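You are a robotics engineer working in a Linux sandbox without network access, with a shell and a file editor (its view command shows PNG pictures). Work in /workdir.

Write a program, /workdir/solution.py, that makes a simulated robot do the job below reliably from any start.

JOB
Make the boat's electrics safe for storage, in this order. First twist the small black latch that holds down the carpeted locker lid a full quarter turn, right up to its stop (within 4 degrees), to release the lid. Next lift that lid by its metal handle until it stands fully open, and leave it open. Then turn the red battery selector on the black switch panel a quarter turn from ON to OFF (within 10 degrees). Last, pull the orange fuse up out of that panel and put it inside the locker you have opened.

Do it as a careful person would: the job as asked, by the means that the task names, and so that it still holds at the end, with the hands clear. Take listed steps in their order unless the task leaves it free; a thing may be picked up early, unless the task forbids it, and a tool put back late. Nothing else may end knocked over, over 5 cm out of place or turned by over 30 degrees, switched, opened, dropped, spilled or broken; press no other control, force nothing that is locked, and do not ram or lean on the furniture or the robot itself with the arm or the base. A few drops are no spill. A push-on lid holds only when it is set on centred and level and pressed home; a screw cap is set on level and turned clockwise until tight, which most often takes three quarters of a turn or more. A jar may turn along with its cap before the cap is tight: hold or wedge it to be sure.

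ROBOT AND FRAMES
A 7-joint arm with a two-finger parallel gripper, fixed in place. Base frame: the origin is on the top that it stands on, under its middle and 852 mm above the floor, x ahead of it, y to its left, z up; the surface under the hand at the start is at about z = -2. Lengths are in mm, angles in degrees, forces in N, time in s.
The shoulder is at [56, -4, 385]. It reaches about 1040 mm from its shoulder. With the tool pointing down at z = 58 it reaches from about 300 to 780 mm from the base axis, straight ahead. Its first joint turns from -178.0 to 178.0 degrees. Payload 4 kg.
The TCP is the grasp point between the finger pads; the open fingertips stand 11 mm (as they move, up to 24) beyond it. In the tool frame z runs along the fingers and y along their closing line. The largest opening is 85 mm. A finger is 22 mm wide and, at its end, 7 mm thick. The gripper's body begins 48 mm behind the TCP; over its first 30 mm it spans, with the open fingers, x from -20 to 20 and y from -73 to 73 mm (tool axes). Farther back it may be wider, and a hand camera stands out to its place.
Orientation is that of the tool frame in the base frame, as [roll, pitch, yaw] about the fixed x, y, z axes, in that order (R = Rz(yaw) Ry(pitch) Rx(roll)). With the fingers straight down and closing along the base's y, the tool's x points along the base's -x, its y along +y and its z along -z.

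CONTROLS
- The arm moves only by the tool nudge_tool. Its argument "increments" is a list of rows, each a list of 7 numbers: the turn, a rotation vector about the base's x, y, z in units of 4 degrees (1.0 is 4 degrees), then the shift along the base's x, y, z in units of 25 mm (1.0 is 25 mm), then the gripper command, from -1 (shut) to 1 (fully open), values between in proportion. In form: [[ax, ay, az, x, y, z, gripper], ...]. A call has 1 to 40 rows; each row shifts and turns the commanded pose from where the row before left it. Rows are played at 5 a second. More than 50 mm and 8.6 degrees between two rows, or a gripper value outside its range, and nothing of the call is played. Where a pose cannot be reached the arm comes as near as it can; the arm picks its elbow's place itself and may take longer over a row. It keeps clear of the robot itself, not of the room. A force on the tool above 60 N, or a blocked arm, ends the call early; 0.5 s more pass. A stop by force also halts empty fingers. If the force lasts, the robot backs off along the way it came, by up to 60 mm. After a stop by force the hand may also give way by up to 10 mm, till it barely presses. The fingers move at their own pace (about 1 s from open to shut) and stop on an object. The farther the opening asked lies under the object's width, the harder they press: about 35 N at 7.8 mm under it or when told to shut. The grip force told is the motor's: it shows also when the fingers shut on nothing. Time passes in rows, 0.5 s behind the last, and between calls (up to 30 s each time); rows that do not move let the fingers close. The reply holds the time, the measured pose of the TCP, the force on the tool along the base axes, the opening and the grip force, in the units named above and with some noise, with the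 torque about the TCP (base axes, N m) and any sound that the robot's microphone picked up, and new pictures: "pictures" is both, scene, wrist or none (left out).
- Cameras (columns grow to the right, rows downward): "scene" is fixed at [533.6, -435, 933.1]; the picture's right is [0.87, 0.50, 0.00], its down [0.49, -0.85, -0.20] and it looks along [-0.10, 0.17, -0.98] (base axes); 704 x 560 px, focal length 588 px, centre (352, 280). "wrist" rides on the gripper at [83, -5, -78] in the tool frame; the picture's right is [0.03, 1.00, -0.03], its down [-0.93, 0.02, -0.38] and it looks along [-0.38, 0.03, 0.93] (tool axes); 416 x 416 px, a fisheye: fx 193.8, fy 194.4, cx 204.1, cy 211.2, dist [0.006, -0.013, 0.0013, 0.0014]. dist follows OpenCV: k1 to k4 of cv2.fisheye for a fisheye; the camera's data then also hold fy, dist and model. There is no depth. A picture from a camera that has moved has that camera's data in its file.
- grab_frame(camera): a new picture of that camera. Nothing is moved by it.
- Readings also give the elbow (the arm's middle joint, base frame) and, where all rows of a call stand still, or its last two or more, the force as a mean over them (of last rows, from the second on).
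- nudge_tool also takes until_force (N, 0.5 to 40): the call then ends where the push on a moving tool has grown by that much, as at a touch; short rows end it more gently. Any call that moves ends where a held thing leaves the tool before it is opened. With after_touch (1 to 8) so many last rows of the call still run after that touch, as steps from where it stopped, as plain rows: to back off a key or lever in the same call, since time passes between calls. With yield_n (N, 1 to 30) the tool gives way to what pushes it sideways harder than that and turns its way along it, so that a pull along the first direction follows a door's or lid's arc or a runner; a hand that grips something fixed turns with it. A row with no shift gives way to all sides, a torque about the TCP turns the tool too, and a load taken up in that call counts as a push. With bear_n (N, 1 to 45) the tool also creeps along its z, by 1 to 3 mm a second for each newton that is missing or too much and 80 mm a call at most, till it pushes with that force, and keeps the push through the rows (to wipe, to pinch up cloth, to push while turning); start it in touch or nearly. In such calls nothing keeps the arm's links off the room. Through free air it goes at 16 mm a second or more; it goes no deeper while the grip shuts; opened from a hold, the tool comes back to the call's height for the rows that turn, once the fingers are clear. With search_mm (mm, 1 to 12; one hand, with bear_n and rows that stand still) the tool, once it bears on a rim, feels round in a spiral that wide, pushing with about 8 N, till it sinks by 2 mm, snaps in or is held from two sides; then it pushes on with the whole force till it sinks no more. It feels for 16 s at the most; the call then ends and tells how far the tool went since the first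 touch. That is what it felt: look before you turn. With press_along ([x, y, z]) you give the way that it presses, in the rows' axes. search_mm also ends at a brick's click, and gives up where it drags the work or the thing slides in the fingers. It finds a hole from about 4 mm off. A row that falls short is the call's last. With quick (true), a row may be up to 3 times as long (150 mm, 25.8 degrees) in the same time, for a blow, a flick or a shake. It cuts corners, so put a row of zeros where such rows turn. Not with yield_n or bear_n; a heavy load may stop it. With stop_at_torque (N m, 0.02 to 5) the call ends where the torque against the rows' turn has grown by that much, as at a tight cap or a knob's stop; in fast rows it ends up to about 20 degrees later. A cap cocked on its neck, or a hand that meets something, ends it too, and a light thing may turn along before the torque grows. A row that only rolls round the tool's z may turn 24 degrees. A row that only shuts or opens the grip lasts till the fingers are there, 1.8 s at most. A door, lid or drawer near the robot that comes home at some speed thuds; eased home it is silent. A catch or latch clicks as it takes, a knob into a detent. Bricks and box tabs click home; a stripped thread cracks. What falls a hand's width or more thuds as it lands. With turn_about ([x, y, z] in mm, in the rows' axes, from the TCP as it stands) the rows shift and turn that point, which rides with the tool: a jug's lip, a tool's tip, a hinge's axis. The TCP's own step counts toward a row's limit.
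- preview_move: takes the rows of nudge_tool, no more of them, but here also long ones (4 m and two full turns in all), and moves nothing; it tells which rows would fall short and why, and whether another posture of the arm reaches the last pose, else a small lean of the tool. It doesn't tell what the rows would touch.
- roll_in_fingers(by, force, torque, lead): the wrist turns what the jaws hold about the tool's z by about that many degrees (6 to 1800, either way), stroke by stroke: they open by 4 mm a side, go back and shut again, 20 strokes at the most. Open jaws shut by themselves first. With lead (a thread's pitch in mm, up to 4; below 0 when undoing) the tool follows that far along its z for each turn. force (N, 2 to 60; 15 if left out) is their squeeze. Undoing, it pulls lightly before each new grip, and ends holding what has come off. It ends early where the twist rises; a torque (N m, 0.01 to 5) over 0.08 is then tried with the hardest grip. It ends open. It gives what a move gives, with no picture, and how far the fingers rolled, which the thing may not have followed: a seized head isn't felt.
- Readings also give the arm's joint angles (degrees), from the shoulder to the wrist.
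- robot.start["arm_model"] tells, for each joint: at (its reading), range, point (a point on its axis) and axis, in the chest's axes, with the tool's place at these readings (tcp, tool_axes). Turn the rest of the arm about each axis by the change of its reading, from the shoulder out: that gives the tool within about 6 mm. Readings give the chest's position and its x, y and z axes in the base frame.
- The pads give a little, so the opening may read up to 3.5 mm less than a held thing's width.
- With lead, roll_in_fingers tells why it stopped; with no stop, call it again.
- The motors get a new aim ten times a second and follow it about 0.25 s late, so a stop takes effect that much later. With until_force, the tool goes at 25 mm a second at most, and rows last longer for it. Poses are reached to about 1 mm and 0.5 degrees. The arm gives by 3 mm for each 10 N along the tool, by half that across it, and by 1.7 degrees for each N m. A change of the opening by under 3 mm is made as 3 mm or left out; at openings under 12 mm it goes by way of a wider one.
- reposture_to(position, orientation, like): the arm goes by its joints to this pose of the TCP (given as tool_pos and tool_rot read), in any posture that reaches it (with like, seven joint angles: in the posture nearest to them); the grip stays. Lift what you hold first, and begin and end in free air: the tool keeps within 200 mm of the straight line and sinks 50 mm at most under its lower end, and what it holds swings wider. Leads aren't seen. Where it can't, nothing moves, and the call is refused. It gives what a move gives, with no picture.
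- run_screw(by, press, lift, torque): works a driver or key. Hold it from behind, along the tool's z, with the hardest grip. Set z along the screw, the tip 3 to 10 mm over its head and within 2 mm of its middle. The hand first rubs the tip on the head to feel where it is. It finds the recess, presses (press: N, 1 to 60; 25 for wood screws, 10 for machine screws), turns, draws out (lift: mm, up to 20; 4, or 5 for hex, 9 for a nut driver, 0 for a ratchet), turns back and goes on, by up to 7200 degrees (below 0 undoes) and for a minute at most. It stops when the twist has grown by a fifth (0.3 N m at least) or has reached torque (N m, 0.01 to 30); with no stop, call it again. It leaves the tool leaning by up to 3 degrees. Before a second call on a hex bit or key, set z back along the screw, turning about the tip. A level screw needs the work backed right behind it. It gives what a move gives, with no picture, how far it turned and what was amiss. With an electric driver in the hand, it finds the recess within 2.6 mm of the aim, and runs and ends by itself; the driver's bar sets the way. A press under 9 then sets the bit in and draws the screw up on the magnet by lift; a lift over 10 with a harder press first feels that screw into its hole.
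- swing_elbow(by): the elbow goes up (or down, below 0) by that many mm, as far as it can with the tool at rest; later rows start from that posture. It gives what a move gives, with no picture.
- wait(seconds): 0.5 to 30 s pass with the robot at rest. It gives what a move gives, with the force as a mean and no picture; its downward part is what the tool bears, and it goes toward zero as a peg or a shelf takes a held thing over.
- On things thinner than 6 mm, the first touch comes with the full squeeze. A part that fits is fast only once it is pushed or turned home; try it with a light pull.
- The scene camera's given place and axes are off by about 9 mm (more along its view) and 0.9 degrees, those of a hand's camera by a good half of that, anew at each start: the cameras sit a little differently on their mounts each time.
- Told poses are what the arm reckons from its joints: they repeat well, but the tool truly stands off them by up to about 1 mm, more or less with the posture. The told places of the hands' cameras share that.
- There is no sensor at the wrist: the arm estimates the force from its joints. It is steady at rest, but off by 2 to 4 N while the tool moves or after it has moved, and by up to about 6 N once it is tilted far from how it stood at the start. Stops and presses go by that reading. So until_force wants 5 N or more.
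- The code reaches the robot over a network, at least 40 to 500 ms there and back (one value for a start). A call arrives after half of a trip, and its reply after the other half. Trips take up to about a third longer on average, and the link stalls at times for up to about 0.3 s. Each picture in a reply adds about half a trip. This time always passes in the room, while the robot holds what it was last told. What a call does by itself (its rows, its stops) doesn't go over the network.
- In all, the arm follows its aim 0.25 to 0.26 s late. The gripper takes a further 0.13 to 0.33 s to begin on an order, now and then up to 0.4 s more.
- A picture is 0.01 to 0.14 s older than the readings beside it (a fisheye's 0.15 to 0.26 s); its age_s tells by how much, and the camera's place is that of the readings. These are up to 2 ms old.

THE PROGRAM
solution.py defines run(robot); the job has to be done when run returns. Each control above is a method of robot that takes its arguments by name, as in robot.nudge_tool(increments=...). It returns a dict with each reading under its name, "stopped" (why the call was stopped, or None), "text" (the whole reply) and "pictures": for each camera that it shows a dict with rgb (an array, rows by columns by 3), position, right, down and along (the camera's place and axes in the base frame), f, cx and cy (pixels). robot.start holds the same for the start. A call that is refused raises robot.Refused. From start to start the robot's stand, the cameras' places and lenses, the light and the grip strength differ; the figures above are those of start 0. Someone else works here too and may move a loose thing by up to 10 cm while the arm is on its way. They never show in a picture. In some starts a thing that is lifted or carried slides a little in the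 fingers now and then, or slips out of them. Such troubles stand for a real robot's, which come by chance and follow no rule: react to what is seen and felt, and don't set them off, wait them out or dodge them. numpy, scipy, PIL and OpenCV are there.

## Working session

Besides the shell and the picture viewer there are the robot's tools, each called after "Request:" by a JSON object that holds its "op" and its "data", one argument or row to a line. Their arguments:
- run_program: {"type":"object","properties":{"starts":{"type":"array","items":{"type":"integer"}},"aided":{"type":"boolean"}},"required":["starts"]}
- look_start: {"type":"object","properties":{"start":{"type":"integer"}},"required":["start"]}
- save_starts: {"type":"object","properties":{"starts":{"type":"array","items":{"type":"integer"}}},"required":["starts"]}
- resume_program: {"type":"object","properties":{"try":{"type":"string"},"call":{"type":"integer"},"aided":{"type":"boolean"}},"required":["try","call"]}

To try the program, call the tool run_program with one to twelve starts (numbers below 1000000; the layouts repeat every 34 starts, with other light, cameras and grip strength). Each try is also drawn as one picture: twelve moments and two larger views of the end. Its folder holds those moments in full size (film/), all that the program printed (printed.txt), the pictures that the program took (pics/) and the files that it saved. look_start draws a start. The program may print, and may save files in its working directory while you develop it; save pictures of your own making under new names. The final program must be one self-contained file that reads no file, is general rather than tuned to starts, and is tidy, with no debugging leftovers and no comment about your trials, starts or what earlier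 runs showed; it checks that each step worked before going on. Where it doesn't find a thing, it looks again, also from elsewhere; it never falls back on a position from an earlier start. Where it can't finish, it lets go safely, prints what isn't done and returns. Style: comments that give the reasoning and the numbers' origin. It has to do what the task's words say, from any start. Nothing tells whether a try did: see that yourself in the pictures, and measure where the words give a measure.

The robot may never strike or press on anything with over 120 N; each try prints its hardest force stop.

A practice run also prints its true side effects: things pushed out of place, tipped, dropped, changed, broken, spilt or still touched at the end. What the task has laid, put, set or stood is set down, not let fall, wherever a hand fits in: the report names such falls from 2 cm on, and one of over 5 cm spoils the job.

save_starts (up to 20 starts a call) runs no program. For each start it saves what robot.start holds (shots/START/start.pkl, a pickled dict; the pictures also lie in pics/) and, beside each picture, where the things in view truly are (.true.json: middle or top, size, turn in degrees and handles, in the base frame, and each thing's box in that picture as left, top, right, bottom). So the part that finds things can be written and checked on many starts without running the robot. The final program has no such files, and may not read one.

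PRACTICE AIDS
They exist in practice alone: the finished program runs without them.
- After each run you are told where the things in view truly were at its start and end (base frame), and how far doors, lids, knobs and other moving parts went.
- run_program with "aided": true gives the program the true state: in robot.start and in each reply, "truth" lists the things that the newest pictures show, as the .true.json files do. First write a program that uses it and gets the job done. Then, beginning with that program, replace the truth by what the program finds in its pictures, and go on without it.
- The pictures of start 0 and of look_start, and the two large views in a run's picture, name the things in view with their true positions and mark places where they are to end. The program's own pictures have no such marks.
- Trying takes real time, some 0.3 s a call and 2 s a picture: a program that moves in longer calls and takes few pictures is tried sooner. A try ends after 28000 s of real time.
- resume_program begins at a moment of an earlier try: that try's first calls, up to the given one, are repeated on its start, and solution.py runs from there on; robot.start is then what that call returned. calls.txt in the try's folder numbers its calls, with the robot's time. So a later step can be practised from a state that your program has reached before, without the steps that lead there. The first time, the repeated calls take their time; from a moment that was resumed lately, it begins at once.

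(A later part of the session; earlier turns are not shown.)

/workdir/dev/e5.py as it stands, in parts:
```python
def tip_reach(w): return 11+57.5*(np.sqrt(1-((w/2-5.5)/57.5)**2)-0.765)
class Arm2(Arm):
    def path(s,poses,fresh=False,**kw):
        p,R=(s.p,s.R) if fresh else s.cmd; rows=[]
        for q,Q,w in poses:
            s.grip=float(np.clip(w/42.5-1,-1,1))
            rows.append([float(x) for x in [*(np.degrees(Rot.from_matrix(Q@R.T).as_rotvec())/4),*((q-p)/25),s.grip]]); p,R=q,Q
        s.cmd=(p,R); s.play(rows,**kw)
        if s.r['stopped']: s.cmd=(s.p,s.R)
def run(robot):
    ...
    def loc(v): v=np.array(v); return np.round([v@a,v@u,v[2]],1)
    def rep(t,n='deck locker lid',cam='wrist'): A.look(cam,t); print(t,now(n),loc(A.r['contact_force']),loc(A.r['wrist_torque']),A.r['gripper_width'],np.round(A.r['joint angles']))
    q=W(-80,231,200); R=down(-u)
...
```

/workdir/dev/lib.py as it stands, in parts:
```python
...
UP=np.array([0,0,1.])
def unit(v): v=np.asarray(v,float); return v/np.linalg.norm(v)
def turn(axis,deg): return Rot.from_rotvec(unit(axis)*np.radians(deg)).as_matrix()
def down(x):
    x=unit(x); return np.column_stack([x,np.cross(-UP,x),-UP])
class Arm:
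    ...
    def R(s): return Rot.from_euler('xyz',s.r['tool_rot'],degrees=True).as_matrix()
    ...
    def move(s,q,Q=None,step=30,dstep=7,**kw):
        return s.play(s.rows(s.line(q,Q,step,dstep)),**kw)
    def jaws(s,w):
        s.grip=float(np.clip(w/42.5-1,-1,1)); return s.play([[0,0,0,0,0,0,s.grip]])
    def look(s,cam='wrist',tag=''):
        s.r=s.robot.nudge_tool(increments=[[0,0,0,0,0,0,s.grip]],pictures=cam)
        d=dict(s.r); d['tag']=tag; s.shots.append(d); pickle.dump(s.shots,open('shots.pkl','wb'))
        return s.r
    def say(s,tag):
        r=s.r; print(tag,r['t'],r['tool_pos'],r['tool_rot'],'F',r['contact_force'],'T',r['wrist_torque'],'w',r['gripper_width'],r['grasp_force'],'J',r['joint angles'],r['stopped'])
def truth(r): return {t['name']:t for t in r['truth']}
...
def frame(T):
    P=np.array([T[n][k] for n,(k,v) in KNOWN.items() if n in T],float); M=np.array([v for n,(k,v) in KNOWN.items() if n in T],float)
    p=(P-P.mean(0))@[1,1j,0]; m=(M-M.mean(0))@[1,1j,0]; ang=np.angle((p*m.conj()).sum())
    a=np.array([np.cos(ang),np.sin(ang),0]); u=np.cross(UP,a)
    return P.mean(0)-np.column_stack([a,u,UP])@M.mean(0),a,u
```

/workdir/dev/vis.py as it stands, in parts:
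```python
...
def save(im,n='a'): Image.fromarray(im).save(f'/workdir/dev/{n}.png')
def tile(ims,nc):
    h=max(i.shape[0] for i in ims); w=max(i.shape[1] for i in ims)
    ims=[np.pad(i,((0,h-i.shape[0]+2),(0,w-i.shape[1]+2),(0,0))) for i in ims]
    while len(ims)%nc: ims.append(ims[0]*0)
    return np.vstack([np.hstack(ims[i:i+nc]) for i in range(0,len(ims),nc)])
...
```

Request:
{"op": "run_program", "data": {
  "starts": [9,30],
  "aided": true
}}

```text
start 9: the program ran to its end; ended at 82 s after 52 calls; force stops 0; side effects: locker lid is still touched; picture: runs/007_start9/film.png
truly, at the start (base frame, mm): locker latch middle [355.0, 479.0, 14.0], turned to 0.0 degrees (shut 0.0, open 90.0); deck locker lid middle [389.0, 613.0, -4.0], turned to -0.0 degrees (shut 0.0, open 100.0); battery switch middle [182.0, 550.0, 25.0], turned to 90.0 degrees (shut 0.0, open 90.0); orange fuse middle [50.0, 464.0, 29.0], turned -140.0 degrees; locker lamp switch middle [111.0, 523.0, 32.0], turned to -0.0 degrees (shut 0.0, open 36.0); stern lamp switch middle [77.0, 494.0, 32.0], turned to -0.0 degrees (shut 0.0, open 36.0); rivet setter lever middle [-69.0, 254.0, 170.0], turned to -0.0 degrees (shut 0.0, open 45.0)
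truly, at the end (base frame, mm): locker latch middle [343.0, 480.0, 14.0], turned to 90.0 degrees (shut 0.0, open 90.0); deck locker lid middle [468.0, 680.0, 113.0], turned to 90.0 degrees (shut 0.0, open 100.0); battery switch middle [182.0, 550.0, 25.0], turned to 90.0 degrees (shut 0.0, open 90.0); orange fuse middle [50.0, 464.0, 29.0], turned -140.0 degrees; lidded deck locker top [390.0, 613.0, -166.0], turned -140.0 degrees; locker lamp switch middle [111.0, 523.0, 32.0], turned to -0.0 degrees (shut 0.0, open 36.0)
truly, parts that move: locker latch turns from 0 (shut) to 90 (open) degrees: 0 at the start, 0 to 90 on the way, 90 at the end; deck locker lid turns from 0 (shut) to 100 (open) degrees: -0 at the start, -0 to 90 on the way, 90 at the end; battery switch turns from 0 (shut) to 90 (open) degrees: 90 at the start, 90 to 90 on the way, 90 at the end; locker lamp switch turns from 0 (shut) to 36 (open) degrees: -0 at the start, -0 to -0 on the way, -0 at the end; stern lamp switch turns from 0 (shut) to 36 (open) degrees: -0 at the start, -0 to -0 on the way, -0 at the end; rivet setter lever turns from 0 (shut) to 45 (open) degrees: -0 at the start, -0 to -0 on the way, -0 at the end
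grip -0.0 [ 2.3  1.8 -0.2] [-0.5 -0.1  0.1] 6.0 [ 65.  60.  11.  83. -15.  38.  -7.]
80 79.5 [ 3.5  0.2 -1.3] [ 0.1  0.2 -0.3] 6.0 [54. 60. -8. 83. 11. 38. 53.]
94 90.0 [2.9 0.7 0.2] [ 0.1  0.2 -0.6] 6.8 [ 52.  60. -11.  82.  15.  39.  63.]
after 90.0 [ 0.2  0.1 -0.5] [-0.   0.  -0.2] 24.4 [ 52.  55. -12.  83.  14.  43.  61.]
pre -0.0 [ 0.  -0.6 -1.3] [-0.2  0.1 -0. ] 41.6 [88. 54. 16. 98. 20. 10. 31.]
in -0.0 [-1.3 -0.1 -0.2] [ 0.  -0.2  0.1] 41.6 [85. 62. 16. 93. 20.  6. 30.]
(0, 25, 19, 41, -1) -0.0 [-1.6  2.4 -0.4] [ 0.  -0.1  0. ] 41.2 [85. 62. 15. 93. 20.  6. 30.]
(2, 27, 19, 41, -1) 1.4 [-1.5  2.2 -5.5] [ 0.  -0.3 -0. ] 41.2 [85. 62. 15. 93. 20.  7. 31.]
(5, 31, 19, 41, -1) 4.2 [-1.7  3.5 -5.4] [-0.1 -0.4 -0.1] 41.2 [86. 61. 16. 93. 20.  8. 30.]
(6, 33, 19, 50, -1) 5.3 [-2.2  4.2 -3.7] [-0.1 -0.4  0. ] 50.0 [87. 61. 18. 95. 20.  5. 29.]
(20, 50, 20, 50, -0.5) 18.2 [-1.   3.8 -3.6] [-0.1 -0.2 -0.1] 50.4 [89. 58. 21. 95. 20.  6. 29.]
(45, 65, 20, 50, 0) 44.0 [-2.1  4.1  0.3] [-0.1 -0.1 -0.1] 51.1 [70. 54.  0. 75. 18. 34. 46.]
(65, 80, 18, 50, 0) 65.4 [-0.2  2.3 -0.2] [-0.2  0.  -0.1] 50.4 [65. 61. -6. 51. 15. 55. 56.]
[70.  85.  16.2 50.   0. ] 70.0 [-0.4  2.8 -3.5] [-0.2  0.1 -0.1] 50.0 [64. 63. -6. 46. 14. 58. 57.]
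[72.5 87.5 15.4 50.   0. ] 72.7 [ 0.5  1.7 -3.2] [ 0.   0.  -0.1] 50.0 [64. 64. -6. 43. 14. 60. 58.]
[75.  90.  14.5 38.   0. ] 75.2 [-0.1  0.5 -1.4] [-0.   0.3 -0.2] 38.0 [64. 67. -6. 37. 14. 64. 59.]
[77.5 90.  13.6 38.   0. ] 77.8 [ 0.5 -0.7 -1.8] [ 0.3  0.  -0.2] 38.0 [63. 71. -7. 26. 13. 72. 62.]
[80.  92.5 12.8 38.   0. ] 80.2 [-0.7  0.2 -4.3] [ 0.1 -0.1 -0.1] 37.6 [63. 73. -7. 20. 13. 75. 63.]
[82.5 96.5 11.9 38.   0. ] 82.7 [-1.4  0.1 -4.4] [ 0.  -0.2  0. ] 37.6 [64. 74. -7. 20. 13. 74. 63.]
[ 85.  100.5  11.   38.    0. ] 85.3 [ 0.3  1.3 -3.1] [ 0. -0. -0.] 37.6 [63. 74. -7. 21. 13. 72. 63.]
[ 87.5 104.   11.   38.    0. ] 88.0 [-1.   1.8 -1.9] [-0.1 -0.1  0.1] 38.0 [63. 74. -6. 20. 14. 71. 63.]
[ 90. 108.  11.  38.   0.] 90.0 [-1.4  1.6 -0.4] [-0.1 -0.1  0. ] 38.4 [63. 74. -6. 20. 14. 70. 63.]
end 90.0 [-1.2  1.7 -0.3] [-0.1 -0.1  0. ] 38.4 [63. 74. -6. 20. 14. 70. 63.]

start 30: the program ran to its end; ended at 97 s after 60 calls; force stops 0; side effects: locker lid is still touched; picture: runs/007_start30/film.png
truly, at the start (base frame, mm): locker latch middle [423.0, -301.0, 11.0], turned to 0.0 degrees (shut 0.0, open 90.0); deck locker lid middle [558.0, -329.0, -6.0], turned to -0.0 degrees (shut 0.0, open 100.0); battery switch middle [486.0, -126.0, 22.0], turned to 90.0 degrees (shut 0.0, open 90.0); orange fuse middle [395.0, 3.0, 26.0], turned 133.0 degrees
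truly, at the end (base frame, mm): locker latch middle [424.0, -289.0, 11.0], turned to 90.0 degrees (shut 0.0, open 90.0); deck locker lid middle [641.0, -420.0, 110.0], turned to 100.0 degrees (shut 0.0, open 100.0); battery switch middle [486.0, -126.0, 22.0], turned to 90.0 degrees (shut 0.0, open 90.0); orange fuse middle [395.0, 3.0, 26.0], turned 133.0 degrees; lidded deck locker top [559.0, -330.0, -168.0], turned 133.0 degrees; locker lamp switch middle [456.0, -56.0, 30.0], turned to -0.0 degrees (shut 0.0, open 36.0)
truly, parts that move: locker latch turns from 0 (shut) to 90 (open) degrees: 0 at the start, 0 to 90 on the way, 90 at the end; deck locker lid turns from 0 (shut) to 100 (open) degrees: -0 at the start, -0 to 100 on the way, 100 at the end; battery switch turns from 0 (shut) to 90 (open) degrees: 90 at the start, 90 to 90 on the way, 90 at the end; locker lamp switch turns from 0 (shut) to 36 (open) degrees: -0 at the start, -0 to -0 on the way, -0 at the end; stern lamp switch turns from 0 (shut) to 36 (open) degrees: -0 at the start, -0 to -0 on the way, -0 at the end
8 1.7 2.9] [ 0.2  0.  -1.6] 6.5 [-51.  56. -18. 102.  33.  28.  55.]
after 90.0 [ 0.1 -0.1  0.4] [-0.1 -0.2 -0.2] 24.8 [-53.  50. -21. 103.  30.  32.  56.]
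pre -0.0 [-0.5 -0.8  0.1] [ 0.  -0.4 -0. ] 40.8 [  1.  51.  26. 123.  27. -13.  27.]
in -0.0 [-0.2 -0.4  0.3] [ 0.2 -0.2  0. ] 40.8 [ -1.  60.  26. 117.  26. -17.  27.]
(0, 25, 19, 41, -1) -0.0 [0.1 2.  0. ] [ 0.2 -0.2  0. ] 40.8 [ -1.  60.  26. 117.  26. -17.  27.]
(2, 27, 19, 41, -1) 1.2 [ 1.   1.5 -3.5] [ 0.1 -0.3  0. ] 40.8 [ -2.  59.  25. 117.  27. -16.  27.]
(5, 31, 19, 41, -1) 4.2 [ 0.7  2.3 -3.5] [ 0.2 -0.3 -0.1] 40.8 [ -1.  58.  26. 118.  27. -17.  27.]
(6, 33, 19, 50, -1) 5.3 [ 1.   2.  -3.7] [ 0.2 -0.5  0. ] 49.9 [  0.  59.  28. 118.  25. -18.  27.]
(20, 50, 20, 50, -0.5) 18.0 [ 0.5  1.9 -0.5] [ 0.5 -0.3  0.1] 50.4 [  2.  55.  30. 119.  25. -17.  28.]
(45, 65, 20, 50, 0) 42.6 [1.2 5.  3.7] [ 0.3 -0.   0.1] 51.1 [-27.  44.  -4. 101.  33.  19.  38.]
(65, 80, 18, 50, 0) 63.4 [-0.4  1.8  3.7] [ 0.3 -0.4  0.1] 50.9 [-37.  48. -15.  82.  27.  39.  51.]
[70.  85.  16.2 50.   0. ] 70.8 [0.6 0.1 1.4] [ 0.2 -0.1  0.1] 49.9 [-37.  50. -16.  78.  26.  41.  53.]
[72.5 87.5 15.4 50.   0. ] 73.0 [-0.1  0.8  0.5] [ 0.2 -0.1  0. ] 49.9 [-38.  51. -16.  76.  26.  43.  54.]
[75.  90.  14.5 38.   0. ] 75.8 [ 0.9 -1.1 -0.2] [ 0.2 -0.1  0. ] 37.6 [-38.  52. -17.  73.  26.  45.  55.]
[77.5 90.  13.6 38.   0. ] 77.9 [ 0.8  0.6 -0.6] [0.1 0.1 0.1] 37.6 [-38.  54. -18.  67.  24.  50.  58.]
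[80.  90.  12.8 38.   0. ] 80.5 [ 0.5 -0.6 -0.2] [ 0.  -0.1  0. ] 37.6 [-39.  56. -19.  61.  23.  56.  60.]
[82.5 90.  11.9 38.   0. ] 83.2 [-0.5 -0.7 -0.7] [ 0.1 -0.2  0.2] 37.6 [-39.  59. -20.  54.  22.  63.  63.]
[85. 90. 11. 38.  0.] 85.5 [-0.3 -0.2  0.5] [-0.  -0.2  0. ] 37.6 [-38.  62. -20.  46.  20.  69.  65.]
[87.5 90.  11.  38.   0. ] 87.9 [-0.5 -0.8 -0.5] [ 0.1 -0.1 -0. ] 37.6 [-38.  66. -20.  38.  20.  76.  67.]
[90. 90. 11. 38.  0.] 90.5 [-0.1 -0.2 -0.2] [ 0.1 -0.2  0.1] 37.6 [-36.  71. -20.  24.  19.  86.  70.]
[92.5 93.  11.  38.   0. ] 93.1 [-0.2 -1.4  0.2] [ 0.2 -0.2  0. ] 37.6 [-36.  73. -20.  20.  19.  87.  72.]
[95.  96.5 11.  38.   0. ] 95.5 [ 0.3 -0.4  0. ] [ 0.  -0.2  0. ] 37.6 [-35.  74. -20.  19.  19.  87.  72.]
[ 97.5 100.5  11.   38.    0. ] 98.1 [ 1.4 -1.1  0.3] [ 0.1 -0.  -0.1] 37.6 [-35.  74. -19.  19.  20.  85.  72.]
[100. 104.  11.  38.   0.] 100.0 [0.1 2.1 1.6] [ 0.2 -0.1  0. ] 37.6 [-35.  75. -19.  17.  20.  85.  72.]
end 100.0 [0.2 2.  1.7] [ 0.2 -0.   0. ] 37.6 [-35.  75. -19.  17.  20.  85.  72.]
```

```bash
cd /workdir && head -4 runs/007_start30/printed.txt; python3 - <<'E'
import sys; sys.path.insert(0,'/workdir/dev')
from vis import *
S=pickle.load(open('/workdir/runs/007_start30/shots.pkl','rb'))
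print([t for t in S[-1]['truth'] if 'lidded' in t['name']])
ims=[S[i]['pictures']['wrist']['rgb'] for i in (6,10,11,12,-1)]+[cv2.resize(S[-1]['pictures']['scene']['rgb'],(416,331),interpolation=cv2.INTER_AREA)]
save(tile(ims,3))
E
```

```text
grip 0.0 [ 1.4 -1.7  1.9] [1.  0.  0.1] 6.0 [-39.  53.   1. 104.  -3.  23.  -5.]
80 78.6 [0.8 2.2 3.6] [ 0.1 -0.6 -0.5] 6.0 [-49.  55. -15. 102.  28.  27.  46.]
94 90.0 [2.8 1.7 2.9] [ 0.2  0.  -1.6] 6.5 [-51.  56. -18. 102.  33.  28.  55.]
after 90.0 [ 0.1 -0.1  0.4] [-0.1 -0.2 -0.2] 24.8 [-53.  50. -21. 103.  30.  32.  56.]
[{'name': 'lidded deck locker', 'top': [559.0, -330.0, -168.0], 'size': [184.0, 264.0], 'yaw': 133.0}]
```

View /workdir/dev/a.png

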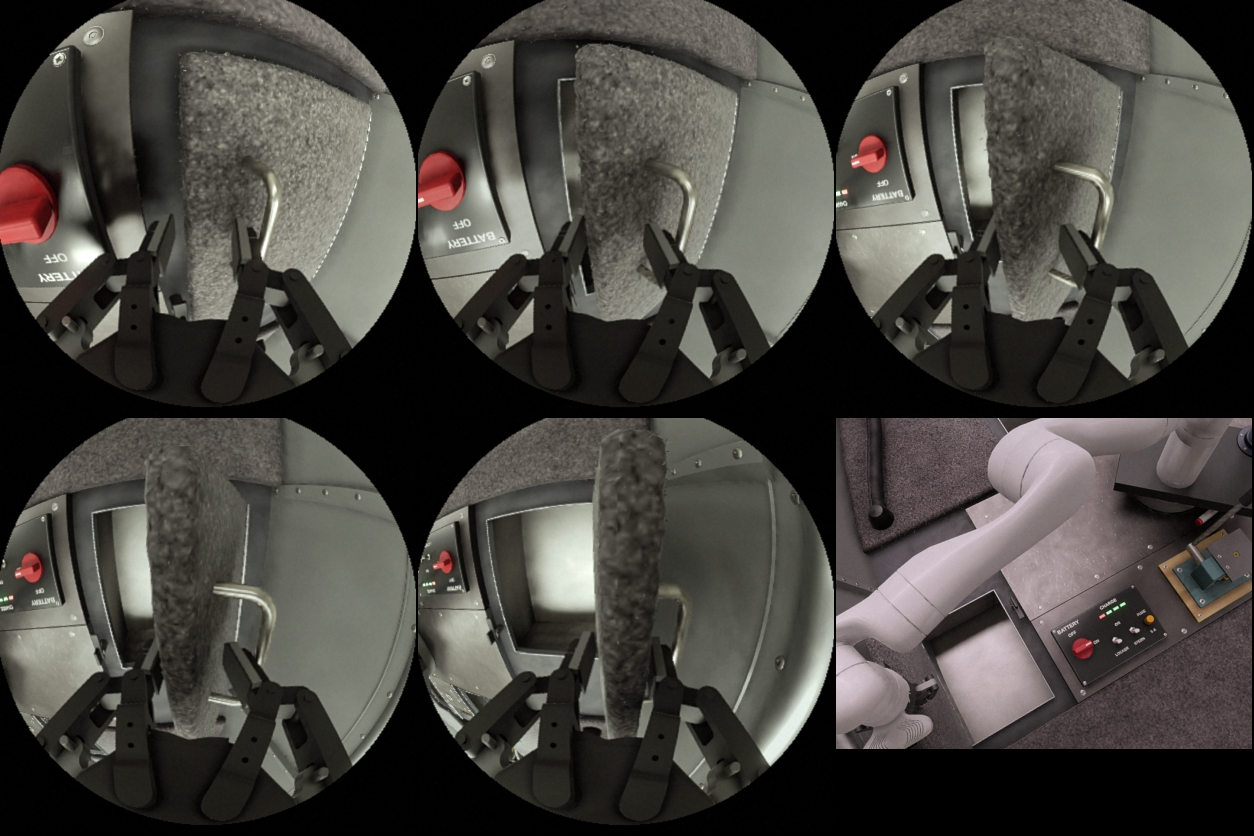

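```bash
cd /workdir && python3 - <<'E'
s=open('dev/e5.py').read()
open('dev/lib.py','a').write(s[:s.index('def run')])
E
cat > dev/e6.py <<'E'
def run(robot):
    A=Arm2(robot); A.shots.append(dict(robot.start,tag='start'))
    T=truth(robot.start); o,a,u=frame(T)
    W=lambda x,y,z:o+a*x+u*y+UP*z
    def now(n='deck locker lid'):
        t=truth(A.r).get(n); return t and t['now']
    def loc(v): v=np.array(v); return np.round([v@a,v@u,v[2]],1)
    def rep(t,n='deck locker lid',cam=None):
        if cam: A.look(cam,t)
        print(t,now(n),loc(A.r['contact_force']),A.r['wrist_torque'][2],A.r['gripper_width'],round(np.degrees(np.arctan2(A.R[:,0]@a,-A.R[:,0]@u)),1))
    q=W(70,400,170); R=down(-u)
    az=np.degrees(np.arctan2(q[1],q[0]-60))
    A.r=robot.reposture_to(position=(q+UP*130).tolist(),orientation=Rot.from_matrix(R).as_euler('xyz',degrees=True).tolist(),like=[az,25,0,95,0,60,0])
    A.move(q,R); A.look('both','panel')
    A.move(W(60,150,110),down(-a)); A.look('wrist','c1')
    A.move(W(0,180,100),R)
    A.move(W(-25,179,85),down(a)); A.look('wrist','c2')
    A.move(W(-80,275,65),R); A.look('wrist','c3')
    A.jaws(30); A.move(W(-80,275,40),R); A.move(W(-80,275,5),R,step=1.5,until_force=5); print('plate',loc(A.p-o),A.r['contact_force']); A.move(W(-80,275,70),R)
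    def twist(p,name):
        A.jaws(30); A.move(p+UP*30,R); A.move(p,R,step=8,until_force=8); A.jaws(0); rep('grip',name)
        A.path([(p,turn(UP,k)@R,0) for k in np.arange(4,85,4)],True); rep('84',name)
        for k in (87,90,92,94): A.path([(p,turn(UP,k)@R,0)]); rep(str(k),name)
        A.jaws(25); A.move(p+UP*35,down(a)); A.move(p+UP*35-a*45,down(a)); rep('after '+name,name,'wrist')
    twist(W(-80,231,37),'locker latch')
    def hook(th,rho,s,w,gap=0):
        h=o+turn(a,th)@(a*40+u*179+UP*32); Q=turn(a,th-rho)@down(a)
        return h-Q[:,1]*(4+13+w/2+gap)-Q[:,2]*(tip_reach(w)-s),Q,w
    def push(th,rho,r,n,w):
        h=o+turn(a,th)@(a*40+u*r+UP*n); Q=turn(a,th-rho)@down(a)
        return h+Q[:,1]*w/2-Q[:,2]*tip_reach(w),Q,w
    def seg(f,k0,k1,n): return [f(*(np.array(k0)+(np.array(k1)-k0)*i/n)) for i in range(1,n+1)]
    def reach(p,Q,w): return np.linalg.norm(p-Q[:,2]*309.5-[60,0,385])
    A.jaws(41); p,Q,w=hook(0,25,20,41,2); A.move(p-Q[:,2]*60,Q)
    A.move(p-Q[:,2]*30,Q); A.path(seg(hook,(0,25,-10,41,2),(0,25,20,41,2),8),True,until_force=8)
    K=[(0,25,20,41,2),(0,25,20.5,41,-1),(4,31,22,41,-.5),(6,35,22.5,50,-.5),(22,55,25,50,0),(40,68,27,50,0),(65,80,25,50,0),(76,89,17,38,0)]
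    N=[2,6,3,8,8,9,6]
    for k0,k1,n in zip(K,K[1:],N): A.path(seg(hook,k0,k1,n)); rep(str(k1[0]),cam='wrist' if k1[0] in (6,22,40) else None)
    P=[]
    for th in np.arange(77,100.1,1):
        rho=max(89,th); s=np.interp(th,[76,86],[17,11])
        while reach(*hook(th,rho,s,38))>727: rho+=0.1
        if rho>106: break
        P.append(hook(th,rho,s,38)); last=(th,rho)
    A.path(P); rep(f'hook {last}')
    th,rho=last; p,Q,w=P[-1]; d=turn(a,-th)@(p-Q[:,1]*w/2+Q[:,2]*tip_reach(w)-o)
    A.path(seg(push,(th,rho,d@u,d[2],38),(th-1,rho,192,-17,38),8)); rep('out')
    P=[]
    for th in np.arange(th-.5,103,.5):
        while reach(*push(th,rho,192,-16.5,38))>727: rho+=0.1
        P.append(push(th,rho,192,-16.5,38))
    A.path(P,until_force=5); d=A.p-A.R[:,1]*A.r['gripper_width']/2+A.R[:,2]*tip_reach(38)-o
    rep(f'stop {np.degrees(np.arctan2(d[2],d@u)+np.arctan2(16.5,192)):.1f}',cam='wrist')
    A.move(A.p-A.R[:,2]*15+u*0,step=5); A.move(A.p+turn(a,100)@u*35+u*4,step=8); rep('free')
    A.move(W(20,150,250),down(a)); A.move(W(-45,115,130),down(a)); rep('locker',cam='both')
    A.move(W(85,360,130),R); A.move(W(85,360,85),R); A.look('wrist','knob')
    twist(W(85,309,49),'battery switch')
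    A.move(W(105,500,90),R); A.jaws(36); A.look('wrist','fuse')
    A.move(W(105,465,80),R); A.move(W(105,465,44),R,step=8,until_force=8); A.jaws(0); rep('fgrip')
    for z in (47,50,55,62,90): A.path([(W(105,465,z),R,0)],z==47); print(z,loc(A.p-o),A.r['contact_force'],A.r['gripper_width'],loc(truth(A.r)['orange fuse']['centre']-o))
    A.look('wrist','held')
    A.move(W(-45,115,90),down(a)); A.look('wrist','over')
    A.move(W(-45,115,-110),down(a)); A.say('in'); A.look('wrist','in'); A.move(W(-45,115,-150),down(a),step=2,until_force=5); print(loc(A.p-o))
    A.jaws(36); A.move(W(-45,115,-80),down(a),step=10); A.look('wrist','put'); A.move(W(-45,115,130),down(a)); A.look('both','end')
E
cat dev/lib.py dev/e6.py > solution.py
```

```text
(no output)
```

Request:
{"op": "run_program", "data": {
  "starts": [9,30],
  "aided": true
}}

```text
start 9: the program crashed; ended at 0 s after 1 calls; force stops 0; side effects: locker lid was not taken as far as it goes; picture: runs/008_start9/film.png
truly, at the start (base frame, mm): locker latch middle [355.0, 479.0, 14.0], turned to 0.0 degrees (shut 0.0, open 90.0); deck locker lid middle [389.0, 613.0, -4.0], turned to -0.0 degrees (shut 0.0, open 100.0); battery switch middle [182.0, 550.0, 25.0], turned to 90.0 degrees (shut 0.0, open 90.0); orange fuse middle [50.0, 464.0, 29.0], turned -140.0 degrees; locker lamp switch middle [111.0, 523.0, 32.0], turned to -0.0 degrees (shut 0.0, open 36.0); stern lamp switch middle [77.0, 494.0, 32.0], turned to -0.0 degrees (shut 0.0, open 36.0); rivet setter lever middle [-69.0, 254.0, 170.0], turned to -0.0 degrees (shut 0.0, open 45.0)
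truly, at the end (base frame, mm): locker latch middle [355.0, 479.0, 14.0], turned to 0.0 degrees (shut 0.0, open 90.0); deck locker lid middle [389.0, 613.0, -4.0], turned to -0.0 degrees (shut 0.0, open 100.0); battery switch middle [182.0, 550.0, 25.0], turned to 90.0 degrees (shut 0.0, open 90.0); orange fuse middle [50.0, 464.0, 29.0], turned -140.0 degrees; locker lamp switch middle [111.0, 523.0, 32.0], turned to -0.0 degrees (shut 0.0, open 36.0); stern lamp switch middle [77.0, 494.0, 32.0], turned to -0.0 degrees (shut 0.0, open 36.0); rivet setter lever middle [-69.0, 254.0, 170.0], turned to -0.0 degrees (shut 0.0, open 45.0)
truly, parts that move: locker latch turns from 0 (shut) to 90 (open) degrees: 0 at the start, 0 to 0 on the way, 0 at the end; deck locker lid turns from 0 (shut) to 100 (open) degrees: -0 at the start, -0 to -0 on the way, -0 at the end; battery switch turns from 0 (shut) to 90 (open) degrees: 90 at the start, 90 to 90 on the way, 90 at the end; locker lamp switch turns from 0 (shut) to 36 (open) degrees: -0 at the start, -0 to -0 on the way, -0 at the end; stern lamp switch turns from 0 (shut) to 36 (open) degrees: -0 at the start, -0 to -0 on the way, -0 at the end; rivet setter lever turns from 0 (shut) to 45 (open) degrees: -0 at the start, -0 to -0 on the way, -0 at the end
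Traceback (most recent call last):
  File "solution.py", line 69, in run
    A.r=robot.reposture_to(position=(q+UP*130).tolist(),orientation=Rot.from_matrix(R).as_euler('xyz',degrees=True).tolist(),like=[az,25,0,95,0,60,0])
        ~~~~~~~~~~~~~~~~~~^^^^^^^^^^^^^^^^^^^^^^^^^^^^^^^^^^^^^^^^^^^^^^^^^^^^^^^^^^^^^^^^^^^^^^^^^^^^^^^^^^^^^^^^^^^^^^^^^^^^^^^^^^^^^^^^^^^^^^^^^^^^
Refused: it found no way there; nothing moved

start 30: the program ran to its end; ended at 165 s after 88 calls; force stops 0; side effects: none; picture: runs/008_start30/film.png
truly, at the start (base frame, mm): locker latch middle [423.0, -301.0, 11.0], turned to 0.0 degrees (shut 0.0, open 90.0); deck locker lid middle [558.0, -329.0, -6.0], turned to -0.0 degrees (shut 0.0, open 100.0); battery switch middle [486.0, -126.0, 22.0], turned to 90.0 degrees (shut 0.0, open 90.0); orange fuse middle [395.0, 3.0, 26.0], turned 133.0 degrees
truly, at the end (base frame, mm): locker latch middle [424.0, -289.0, 11.0], turned to 90.0 degrees (shut 0.0, open 90.0); deck locker lid middle [641.0, -420.0, 110.0], turned to 100.0 degrees (shut 0.0, open 100.0); battery switch middle [486.0, -126.0, 22.0], turned to -0.0 degrees (shut 0.0, open 90.0); orange fuse middle [520.0, -357.0, -156.0], turned -137.0 degrees; lidded deck locker top [559.0, -330.0, -168.0], turned 133.0 degrees; locker lamp switch middle [456.0, -56.0, 30.0], turned to -0.0 degrees (shut 0.0, open 36.0); stern lamp switch middle [425.0, -23.0, 30.0], turned to -0.0 degrees (shut 0.0, open 36.0)
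truly, parts that move: locker latch turns from 0 (shut) to 90 (open) degrees: 0 at the start, 0 to 90 on the way, 90 at the end; deck locker lid turns from 0 (shut) to 100 (open) degrees: -0 at the start, -0 to 100 on the way, 100 at the end; battery switch turns from 0 (shut) to 90 (open) degrees: 90 at the start, -0 to 90 on the way, -0 at the end; locker lamp switch turns from 0 (shut) to 36 (open) degrees: -0 at the start, -0 to -0 on the way, -0 at the end; stern lamp switch turns from 0 (shut) to 36 (open) degrees: -0 at the start, -0 to -0 on the way, -0 at the end; rivet setter lever turns from 0 (shut) to 45 (open) degrees: -0 at the start, -0 to -0 on the way, -0 at the end
STOP stopped in row 18: the force on the tool changed by as much as was asked; the commanded pose now lies on the row's line, as far along as the tool got
plate [-80.6 274.6  19.5] [-0.2, 0.1, 1.0]
grip -0.0 [-0.7 -2.3  1.6] -0.05 6.0 0.1
84 82.2 [-3.2  1.2  0.7] -0.76 6.0 82.7
87 85.7 [-2.4  1.5  0.8] -0.71 6.0 86.1
90 88.3 [-1.5  1.8  0.6] 0.29 6.0 88.7
92 90.0 [-1.9  0.8  0.5] -1.14 6.0 90.5
94 90.0 [-0.4  2.4  0.4] -1.08 6.5 91.1
after locker latch 90.0 [ 0.6 -1.8  0.1] 0.11 24.8 89.9
0 -0.0 [1.  2.2 1.1] -0.04 40.8 89.9
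4 2.4 [ 0.   1.2 -1.1] -0.02 40.8 90.1
6 4.3 [ 0.5  2.1 -1.1] 0.03 50.4 90.1
22 18.0 [ 1.  10.4  1.7] -0.05 49.2 90.0
40 37.9 [0.5 6.3 4.9] 0.18 49.2 90.0
65 65.1 [0.6 1.4 0.8] 0.11 48.0 90.1
76 76.6 [-0.2 -0.5 -1.4] -0.02 38.4 90.0
hook (np.float64(100.0), np.float64(103.69999999999979)) 100.0 [-0.4  2.   3. ] -0.01 38.4 89.7
out 100.0 [-0.1 -0.1 -0.6] 0.02 38.4 89.7
STOP stopped in row 6: the force on the tool changed by as much as was asked; the commanded pose now lies on the row's line, as far along as the tool got
stop 100.4 100.0 [ 1.4 -0.4  0.7] -0.19 38.9 89.9
free 100.0 [ 0.7 -2.2 -0.5] -0.15 38.4 89.9
locker 100.0 [ 0.7 -0.8  0.5] 0.1 38.4 89.9
grip 89.9 [-2.2 -0.7  0. ] 0.15 10.8 0.2
84 6.0 [-1.7 -2.5  6.3] 0.11 10.8 84.1
87 3.1 [ 0.9 -3.   3.1] -0.02 10.8 87.0
90 0.1 [ 1.8 -1.4  1.3] -0.05 10.8 90.0
92 -0.0 [ 2.7 -2.1  2. ] -0.87 11.2 90.4
94 -0.0 [ 0.4  0.1 -0.7] -1.09 11.2 91.3
after battery switch -0.0 [ 0.5 -0.9 -0.4] -0.08 25.2 90.0
fgrip 100.0 [-2.1 -2.8  1.8] -0.07 16.1 -0.4
47 [104.6 465.   44.2] [1.5, -4.1, -6.4] 16.1 [105.1 465.5  26. ]
50 [104.7 465.   44.2] [2.6, -4.1, -14.4] 16.1 [105.1 465.5  26. ]
55 [104.7 465.2  45.6] [3.9, -3.7, -23.5] 16.1 [105.1 465.5  28. ]
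62 [106.2 466.1  62.5] [0.4, -0.4, -0.6] 16.1 [105.8 466.2  45. ]
90 [105.5 466.   90.5] [1.6, -0.2, 0.6] 16.1 [105.8 466.2  73. ]
in 150.9 [522.7, -357.5, -110.6] [179.7, 0.1, 42.6] F [1.2, 0.4, 0.9] T [-0.12, 0.05, -0.13] w 16.1 57.4 J [-39.1, 79.3, -2.7, 68.0, 5.3, 32.5, 76.7] None
STOP stopped in row 17: the force on the tool changed by as much as was asked; the commanded pose now lies on the row's line, as far along as the tool got
[ -44.9  115.2 -138.1]
```

```bash
cd /workdir && python3 - <<'E'
import sys; sys.path.insert(0,'/workdir/dev')
from vis import *
S=pickle.load(open('/workdir/runs/008_start30/shots.pkl','rb'))
D={s['tag']:s for s in S}; print(list(D))
ims=[cv2.resize(D[t]['pictures']['wrist']['rgb'][130:338,100:308],(416,416),interpolation=cv2.INTER_CUBIC) for t in ('6','22','40')]
ims=[(255*(i/255.)**0.6).astype(np.uint8) for i in ims]
ims+=[D[t]['pictures']['wrist']['rgb'] for t in ('after locker latch','locker','fuse','held','put')]
save(tile(ims,4))
E
```

```text
['start', 'panel', 'c1', 'c2', 'c3', 'after locker latch', '6', '22', '40', 'stop 100.4', 'locker', 'knob', 'after battery switch', 'fuse', 'held', 'over', 'in', 'put', 'end']
```

View /workdir/dev/a.png

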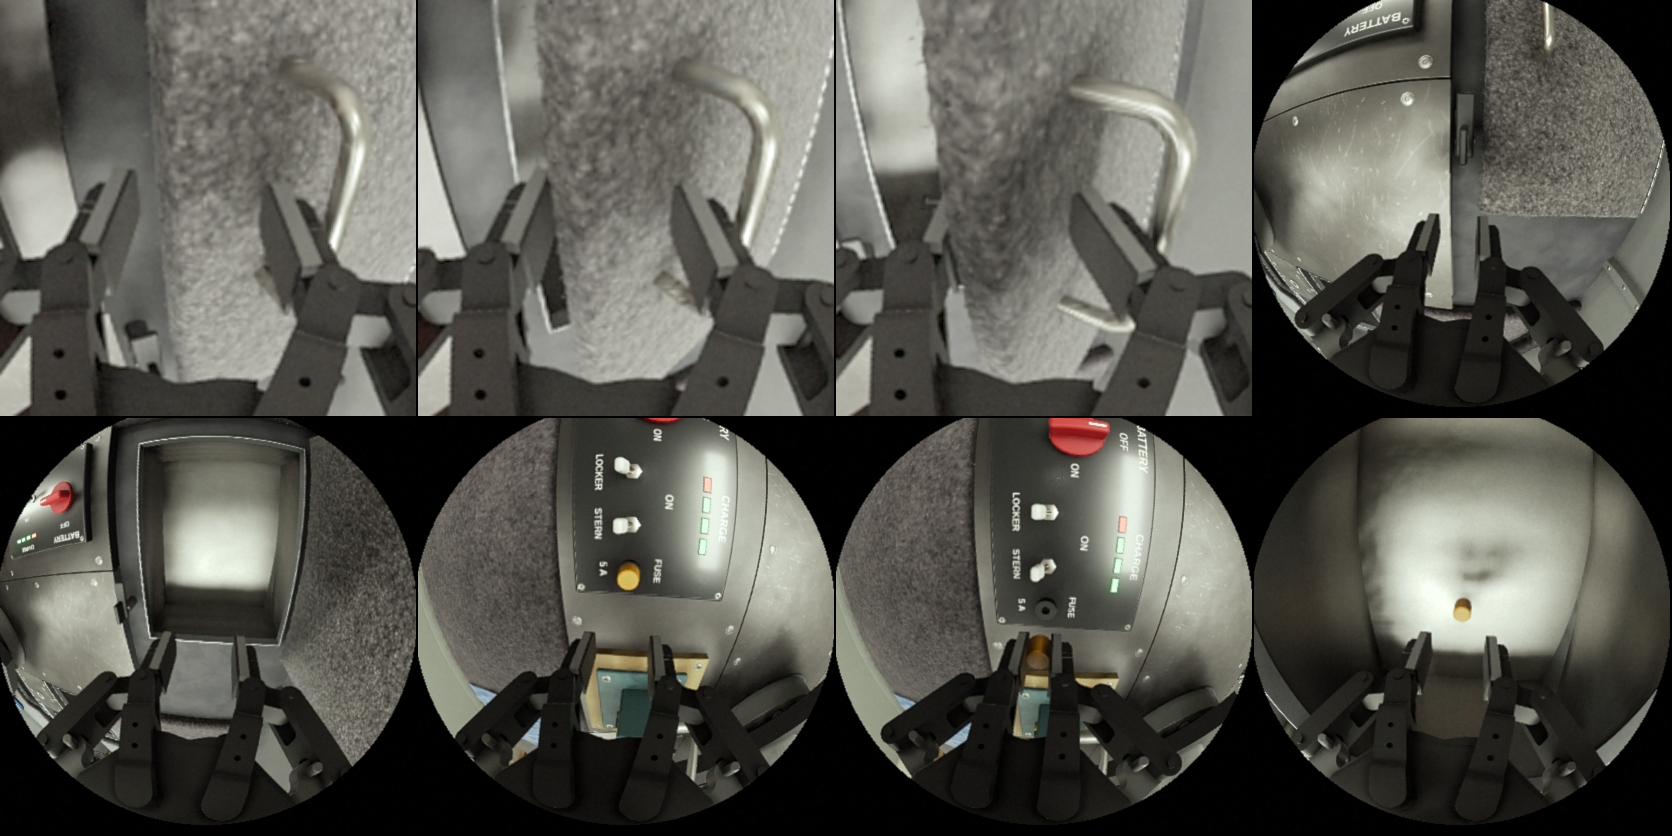

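```bash
cd /workdir && cat > dev/e7.py <<'E'
def run(robot):
    A=Arm2(robot); A.look('both')
    T=truth(A.r); o,a,u=frame(T)
    W=lambda x,y,z:o+a*x+u*y+UP*z
    A.move(W(40,150,110),down(-u)); A.move(W(40,150,110),down(a))
    for w,g,ss in ((41,0,(12,20,26)),(85,0,(9,14,20,26)),(85,60,(4,9,14,20))):
        R=turn(UP,-g)@down(a); A.move(W(40,150,80),R); A.jaws(w)
        for s in ss:
            def P(d): return W(40,175+d,32-s)+R[:,1]*(w/2+13)+UP*tip_reach(w)
            d0=-2 if g==0 else -11
            A.move(P(d0-4)+UP*30,R); A.move(P(d0),R,step=8); out=[]
            f0=np.array(robot.wait(seconds=0.5)['mean force'])@u
            for k in range(1,9):
                A.path([(P(d0+k),R,w)]*3,k==1); f=np.array(A.r['mean force'])@u-f0
                out.append(f"{(A.p-P(0))@u:.1f}:{-f:.1f}")
                if -f>12: break
            print(w,g,s,' '.join(out),A.r['gripper_width'])
            A.move(P(d0-4),R)
        A.move(A.p+UP*50,R)
E
cat dev/lib.py dev/e7.py > solution.py
```

```text
(no output)
```

Request:
{"op": "resume_program", "data": {
  "try": "008_start30",
  "call": 2,
  "aided": true
}}

```text
start 30: the program ran to its end; ended at 207 s after 144 calls; force stops 0; side effects: locker lid was not taken as far as it goes; picture: runs/009_start30/film.png
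truly, at the start (base frame, mm): locker latch middle [423.0, -301.0, 11.0], turned to 0.0 degrees (shut 0.0, open 90.0); deck locker lid middle [558.0, -329.0, -6.0], turned to -0.0 degrees (shut 0.0, open 100.0); battery switch middle [486.0, -126.0, 22.0], turned to 90.0 degrees (shut 0.0, open 90.0); orange fuse middle [395.0, 3.0, 26.0], turned 133.0 degrees
truly, at the end (base frame, mm): locker latch middle [423.0, -301.0, 11.0], turned to 0.0 degrees (shut 0.0, open 90.0); deck locker lid middle [558.0, -329.0, -6.0], turned to -0.0 degrees (shut 0.0, open 100.0); battery switch middle [486.0, -126.0, 22.0], turned to 90.0 degrees (shut 0.0, open 90.0); orange fuse middle [395.0, 3.0, 26.0], turned 133.0 degrees; locker lamp switch middle [456.0, -56.0, 30.0], turned to -0.0 degrees (shut 0.0, open 36.0); stern lamp switch middle [425.0, -23.0, 30.0], turned to -0.0 degrees (shut 0.0, open 36.0)
truly, parts that move: locker latch turns from 0 (shut) to 90 (open) degrees: 0 at the start, 0 to 0 on the way, 0 at the end; deck locker lid turns from 0 (shut) to 100 (open) degrees: -0 at the start, -0 to -0 on the way, -0 at the end; battery switch turns from 0 (shut) to 90 (open) degrees: 90 at the start, 90 to 90 on the way, 90 at the end; locker lamp switch turns from 0 (shut) to 36 (open) degrees: -0 at the start, -0 to -0 on the way, -0 at the end; stern lamp switch turns from 0 (shut) to 36 (open) degrees: -0 at the start, -0 to -0 on the way, -0 at the end; rivet setter lever turns from 0 (shut) to 45 (open) degrees: -0 at the start, -0 to -0 on the way, -0 at the end
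41 0 12 -1.7:0.2 -0.3:0.8 -0.1:2.3 0.4:3.2 1.3:3.5 1.9:3.8 2.6:3.9 3.6:4.0 40.8
41 0 20 -1.0:0.7 -0.3:0.9 -0.2:3.1 -0.2:3.1 0.6:4.6 1.3:5.0 1.8:5.6 2.2:5.7 40.8
41 0 26 -0.6:0.7 -0.1:1.6 -0.1:3.6 -0.1:4.6 0.0:6.4 0.1:6.8 0.6:7.7 1.5:8.8 40.4
85 0 9 -1.0:-0.3 0.4:-0.0 0.4:-0.1 1.4:2.2 2.5:2.5 3.3:2.5 4.4:2.6 4.9:3.0 85.2
85 0 14 -1.7:-0.4 -0.3:-0.1 -0.3:1.2 1.0:2.0 1.7:2.2 2.9:2.4 3.5:2.4 4.4:2.6 84.8
85 0 20 -1.1:-0.2 -0.3:1.5 -0.3:2.7 0.3:3.9 0.9:4.3 1.3:4.4 2.6:5.6 3.3:6.3 84.8
85 0 26 -0.7:1.0 -0.4:3.5 -0.1:5.0 -0.1:5.3 -0.1:7.4 0.4:8.3 0.6:9.1 1.2:9.7 84.5
85 60 4 -10.3:-0.7 -9.4:-0.8 -8.1:-0.7 -8.0:-0.6 -6.7:-0.6 -5.8:1.6 -5.6:2.1 -5.3:3.7 84.8
85 60 9 -11.0:-0.2 -9.5:-0.4 -8.4:-0.5 -6.8:-0.9 -6.8:-1.1 -6.0:-0.8 -5.4:0.9 -5.3:3.1 84.8
85 60 14 -10.4:0.0 -9.5:-0.1 -8.1:0.1 -7.1:0.4 -6.9:0.5 -5.7:0.8 -5.5:3.4 -5.4:4.9 84.8
85 60 20 -10.1:-0.9 -8.9:-0.7 -7.8:0.1 -6.9:0.2 -6.3:1.2 -6.2:3.2 -6.0:4.3 -5.9:6.2 84.5
```

```bash
cd /workdir && cat > dev/hookgeo.py <<'E'
import sys; sys.path.insert(0,'/workdir/dev')
from lib import *
X,Y=np.eye(3)[:2]
def hook(th,rho,psi,gam,s,w,gap=0,a0=40):
    L=turn(X,-rho); Q=L@turn(Y,-psi)@down(X)@turn(UP,gam); m=L@-Y
    cs=np.array([[sx*b,w/2+t,tip_reach(w)-s] for sx in(-1,1) for b,t in((11,7),(7.5,13))])
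    d=cs@(Q.T@m); c=np.array([0,w/2+7,tip_reach(w)-s])
    p=np.array([a0,179,32])-m*(4+gap+d.max()-c@(Q.T@m))-Q@c
    T=turn(X,th); return T@p,T@Q,w
def box(x,y,z,st=1.5):
    g=[np.linspace(l,h,int(abs(h-l)/st)+2) for l,h in(x,y,z)]
    return np.stack(np.meshgrid(*g),-1).reshape(-1,3)
def link(p0,p1,r,hw):
    P=[]
    for k in np.linspace(0,1,25):
        c=np.array(p0)+(np.array(p1)-p0)*k
        for an in np.linspace(0,6.28,12):
            for x in np.linspace(-hw,hw,9): P.append([x,c[0]+r*np.cos(an),c[1]+r*np.sin(an)])
    return np.array(P)
def parts(w):
    L=tip_reach(w); h=w/2
    tip=np.vstack([box((-11,11),(h,h+7),(L-37.5,L)),box((-7.5,7.5),(h+7,h+13),(L-40,L-6))])
    kn=np.vstack([link((h+7.5,L-44.5),(13.2,-77.5),6,19.5),link((h+7.5,L-44.5),(h+25.5,L-51),5.5,13.5),link((h+25.5,L-51),(60,-75),5.5,13.5)])
    return {'F':tip,'Fk':kn,'N':tip*[1,-1,1],'Nk':kn*[1,-1,1],'palm':box((-20,20),(-20,20),(-80,-48),4),'cam':box((60,110),(-25,25),(-125,-70),5)}
def sdbox(P,lo,hi):
    q=np.maximum(np.array(lo)-P,P-np.array(hi)); return (np.linalg.norm(np.maximum(q,0),axis=1)+np.minimum(q.max(1),0)).min()
def show(k):
    p,Q,w=hook(*k); T=turn(X,k[0]); out={}
    allw=[]
    for n,P in parts(w).items():
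        Pw=p+P@Q.T; Pl=Pw@T; allw.append(Pw)
        out[n]=sdbox(Pl,(-143,4,-16.5),(143,216,2.5))
    Pw=np.vstack(allw); Pl=Pw@T
    out['leg']=min(sdbox(Pl,(-4,175,0),(8,183,36)),sdbox(Pl,(72,175,0),(84,183,36)))
    out['bar']=np.hypot(Pl[:,1]-179,Pl[:,2]-32)[(Pl[:,0]>0)&(Pl[:,0]<80)].min()-4
    out['world']=min(Pw[:,2].min()+18,sdbox(Pw,(-400,246,-50),(170,900,-4)),sdbox(Pw,(20,272,-50),(150,490,12)),sdbox(Pw,(64,288,0),(106,330,39)),sdbox(Pw,(168,-100,-50),(500,900,5)))
    t=T@unit([0,-32,179]); load=5.2*np.cos(np.radians(k[0]-3.6))+.6
    thr=np.interp(k[4],[9,14,20,26],np.array([3,3.5,4.5,7])-(w-41)/44*np.array([.7,1.2,.5,0]))
    m=T@turn(X,-k[1])@-Y; f=load*t; r=T@unit([0,179,32])
    # radial force needed with friction 0.5
    for fr in np.arange(0,10,.1):
        f=load*t-fr*r
        if np.linalg.norm(f-m*(f@m))<=0.5*(f@m): break
    wr=p-Q[:,2]*309.5
    print(np.round(k[:6],0).astype(int),' '.join(f'{n} {v:.1f}' for n,v in out.items()),f'flex {f@Q[:,1]/thr:.2f}','reach',round(np.linalg.norm(wr-[-257,757,383])),round(np.linalg.norm(wr-[-136,759,389])))
if __name__=='__main__':
    K=[(0,38,26,60,13,85),(30,42,24,62,13,85),(55,54,18,58,11,85),(65,68,10,35,14,62),(72,81,0,0,22,50),(78,90,0,0,18,38),(86,103,0,0,11,38)]
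    for k0,k1 in zip(K,K[1:]):
        for f in (0,.33,.67): show(np.array(k0)+(np.array(k1)-k0)*f)
    show(np.array(K[-1]))
E
python3 dev/hookgeo.py
```

```text
[ 0 38 26 60 13 85] F 4.1 Fk 25.5 N 26.0 Nk 62.6 palm 48.7 cam 111.4 leg 15.9 bar 0.0 world 0.2 flex 0.73 reach 441 405
[10 39 25 61 13 85] F 3.8 Fk 24.8 N 24.0 Nk 60.8 palm 47.8 cam 110.5 leg 16.0 bar 0.0 world 38.7 flex 0.72 reach 463 427
[20 41 25 61 13 85] F 3.4 Fk 24.1 N 22.0 Nk 59.0 palm 46.9 cam 109.7 leg 16.2 bar 0.0 world 75.9 flex 0.67 reach 506 472
[30 42 24 62 13 85] F 3.1 Fk 23.4 N 20.0 Nk 57.3 palm 46.0 cam 108.8 leg 16.3 bar 0.0 world 114.9 flex 0.62 reach 562 530
[38 46 22 61 12 85] F 2.6 Fk 21.9 N 14.7 Nk 52.5 palm 43.2 cam 104.6 leg 16.7 bar 0.0 world 137.5 flex 0.64 reach 602 571
[47 50 20 59 12 85] F 2.2 Fk 20.3 N 9.7 Nk 47.4 palm 40.3 cam 99.6 leg 17.1 bar 0.0 world 156.1 flex 0.63 reach 648 617
[55 54 18 58 11 85] F 1.9 Fk 18.6 N 6.6 Nk 42.6 palm 37.5 cam 94.0 leg 17.4 bar 0.0 world 171.1 flex 0.61 reach 696 665
[58 59 15 50 12 77] F 0.6 Fk 15.9 N 0.1 Nk 33.6 palm 33.8 cam 84.1 leg 16.9 bar 0.0 world 173.6 flex 0.76 reach 698 666
[62 63 13 43 13 70] F 0.2 Fk 14.0 N 2.5 Nk 26.5 palm 30.4 cam 74.4 leg 16.6 bar 0.1 world 175.7 flex 0.83 reach 703 669
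[65 68 10 35 14 62] F 0.6 Fk 12.7 N 4.6 Nk 19.0 palm 27.5 cam 65.9 leg 16.9 bar 0.0 world 177.4 flex 0.82 reach 709 674
[67 72  7 23 17 58] F 2.0 Fk 12.5 N 10.3 Nk 12.9 palm 23.0 cam 55.0 leg 17.9 bar 0.0 world 174.0 flex 0.73 reach 708 672
[70 77  3 12 19 54] F 5.0 Fk 13.2 N 14.1 Nk 12.4 palm 18.8 cam 45.5 leg 19.3 bar 0.0 world 168.2 flex 0.63 reach 710 672
[72 81  0  0 22 50] F 9.3 Fk 14.8 N 15.3 Nk 11.5 palm 15.3 cam 37.2 leg 18.7 bar 0.0 world 164.8 flex 0.48 reach 714 674
[74 84  0  0 21 46] F 10.4 Fk 13.6 N 12.4 Nk 9.2 palm 15.5 cam 37.4 leg 19.4 bar 0.0 world 166.4 flex 0.49 reach 717 677
[76 87  0  0 19 42] F 11.5 Fk 12.4 N 9.4 Nk 7.1 palm 15.7 cam 37.6 leg 20.1 bar 0.0 world 167.9 flex 0.49 reach 719 680
[78 90  0  0 18 38] F 12.5 Fk 11.1 N 6.5 Nk 5.2 palm 15.9 cam 37.9 leg 20.7 bar 0.0 world 169.2 flex 0.47 reach 722 682
[81 94  0  0 16 38] F 10.9 Fk 8.3 N 5.2 Nk 7.8 palm 14.7 cam 36.7 leg 21.0 bar 0.1 world 169.9 flex 0.44 reach 721 681
[83 99  0  0 13 38] F 9.0 Fk 5.5 N 3.9 Nk 10.7 palm 13.7 cam 35.7 leg 21.0 bar 0.0 world 170.3 flex 0.41 reach 720 680
[ 86 103   0   0  11  38] F 7.0 Fk 2.5 N 2.6 Nk 13.8 palm 13.0 cam 34.9 leg 21.0 bar 0.0 world 170.1 flex 0.36 reach 719 679
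```

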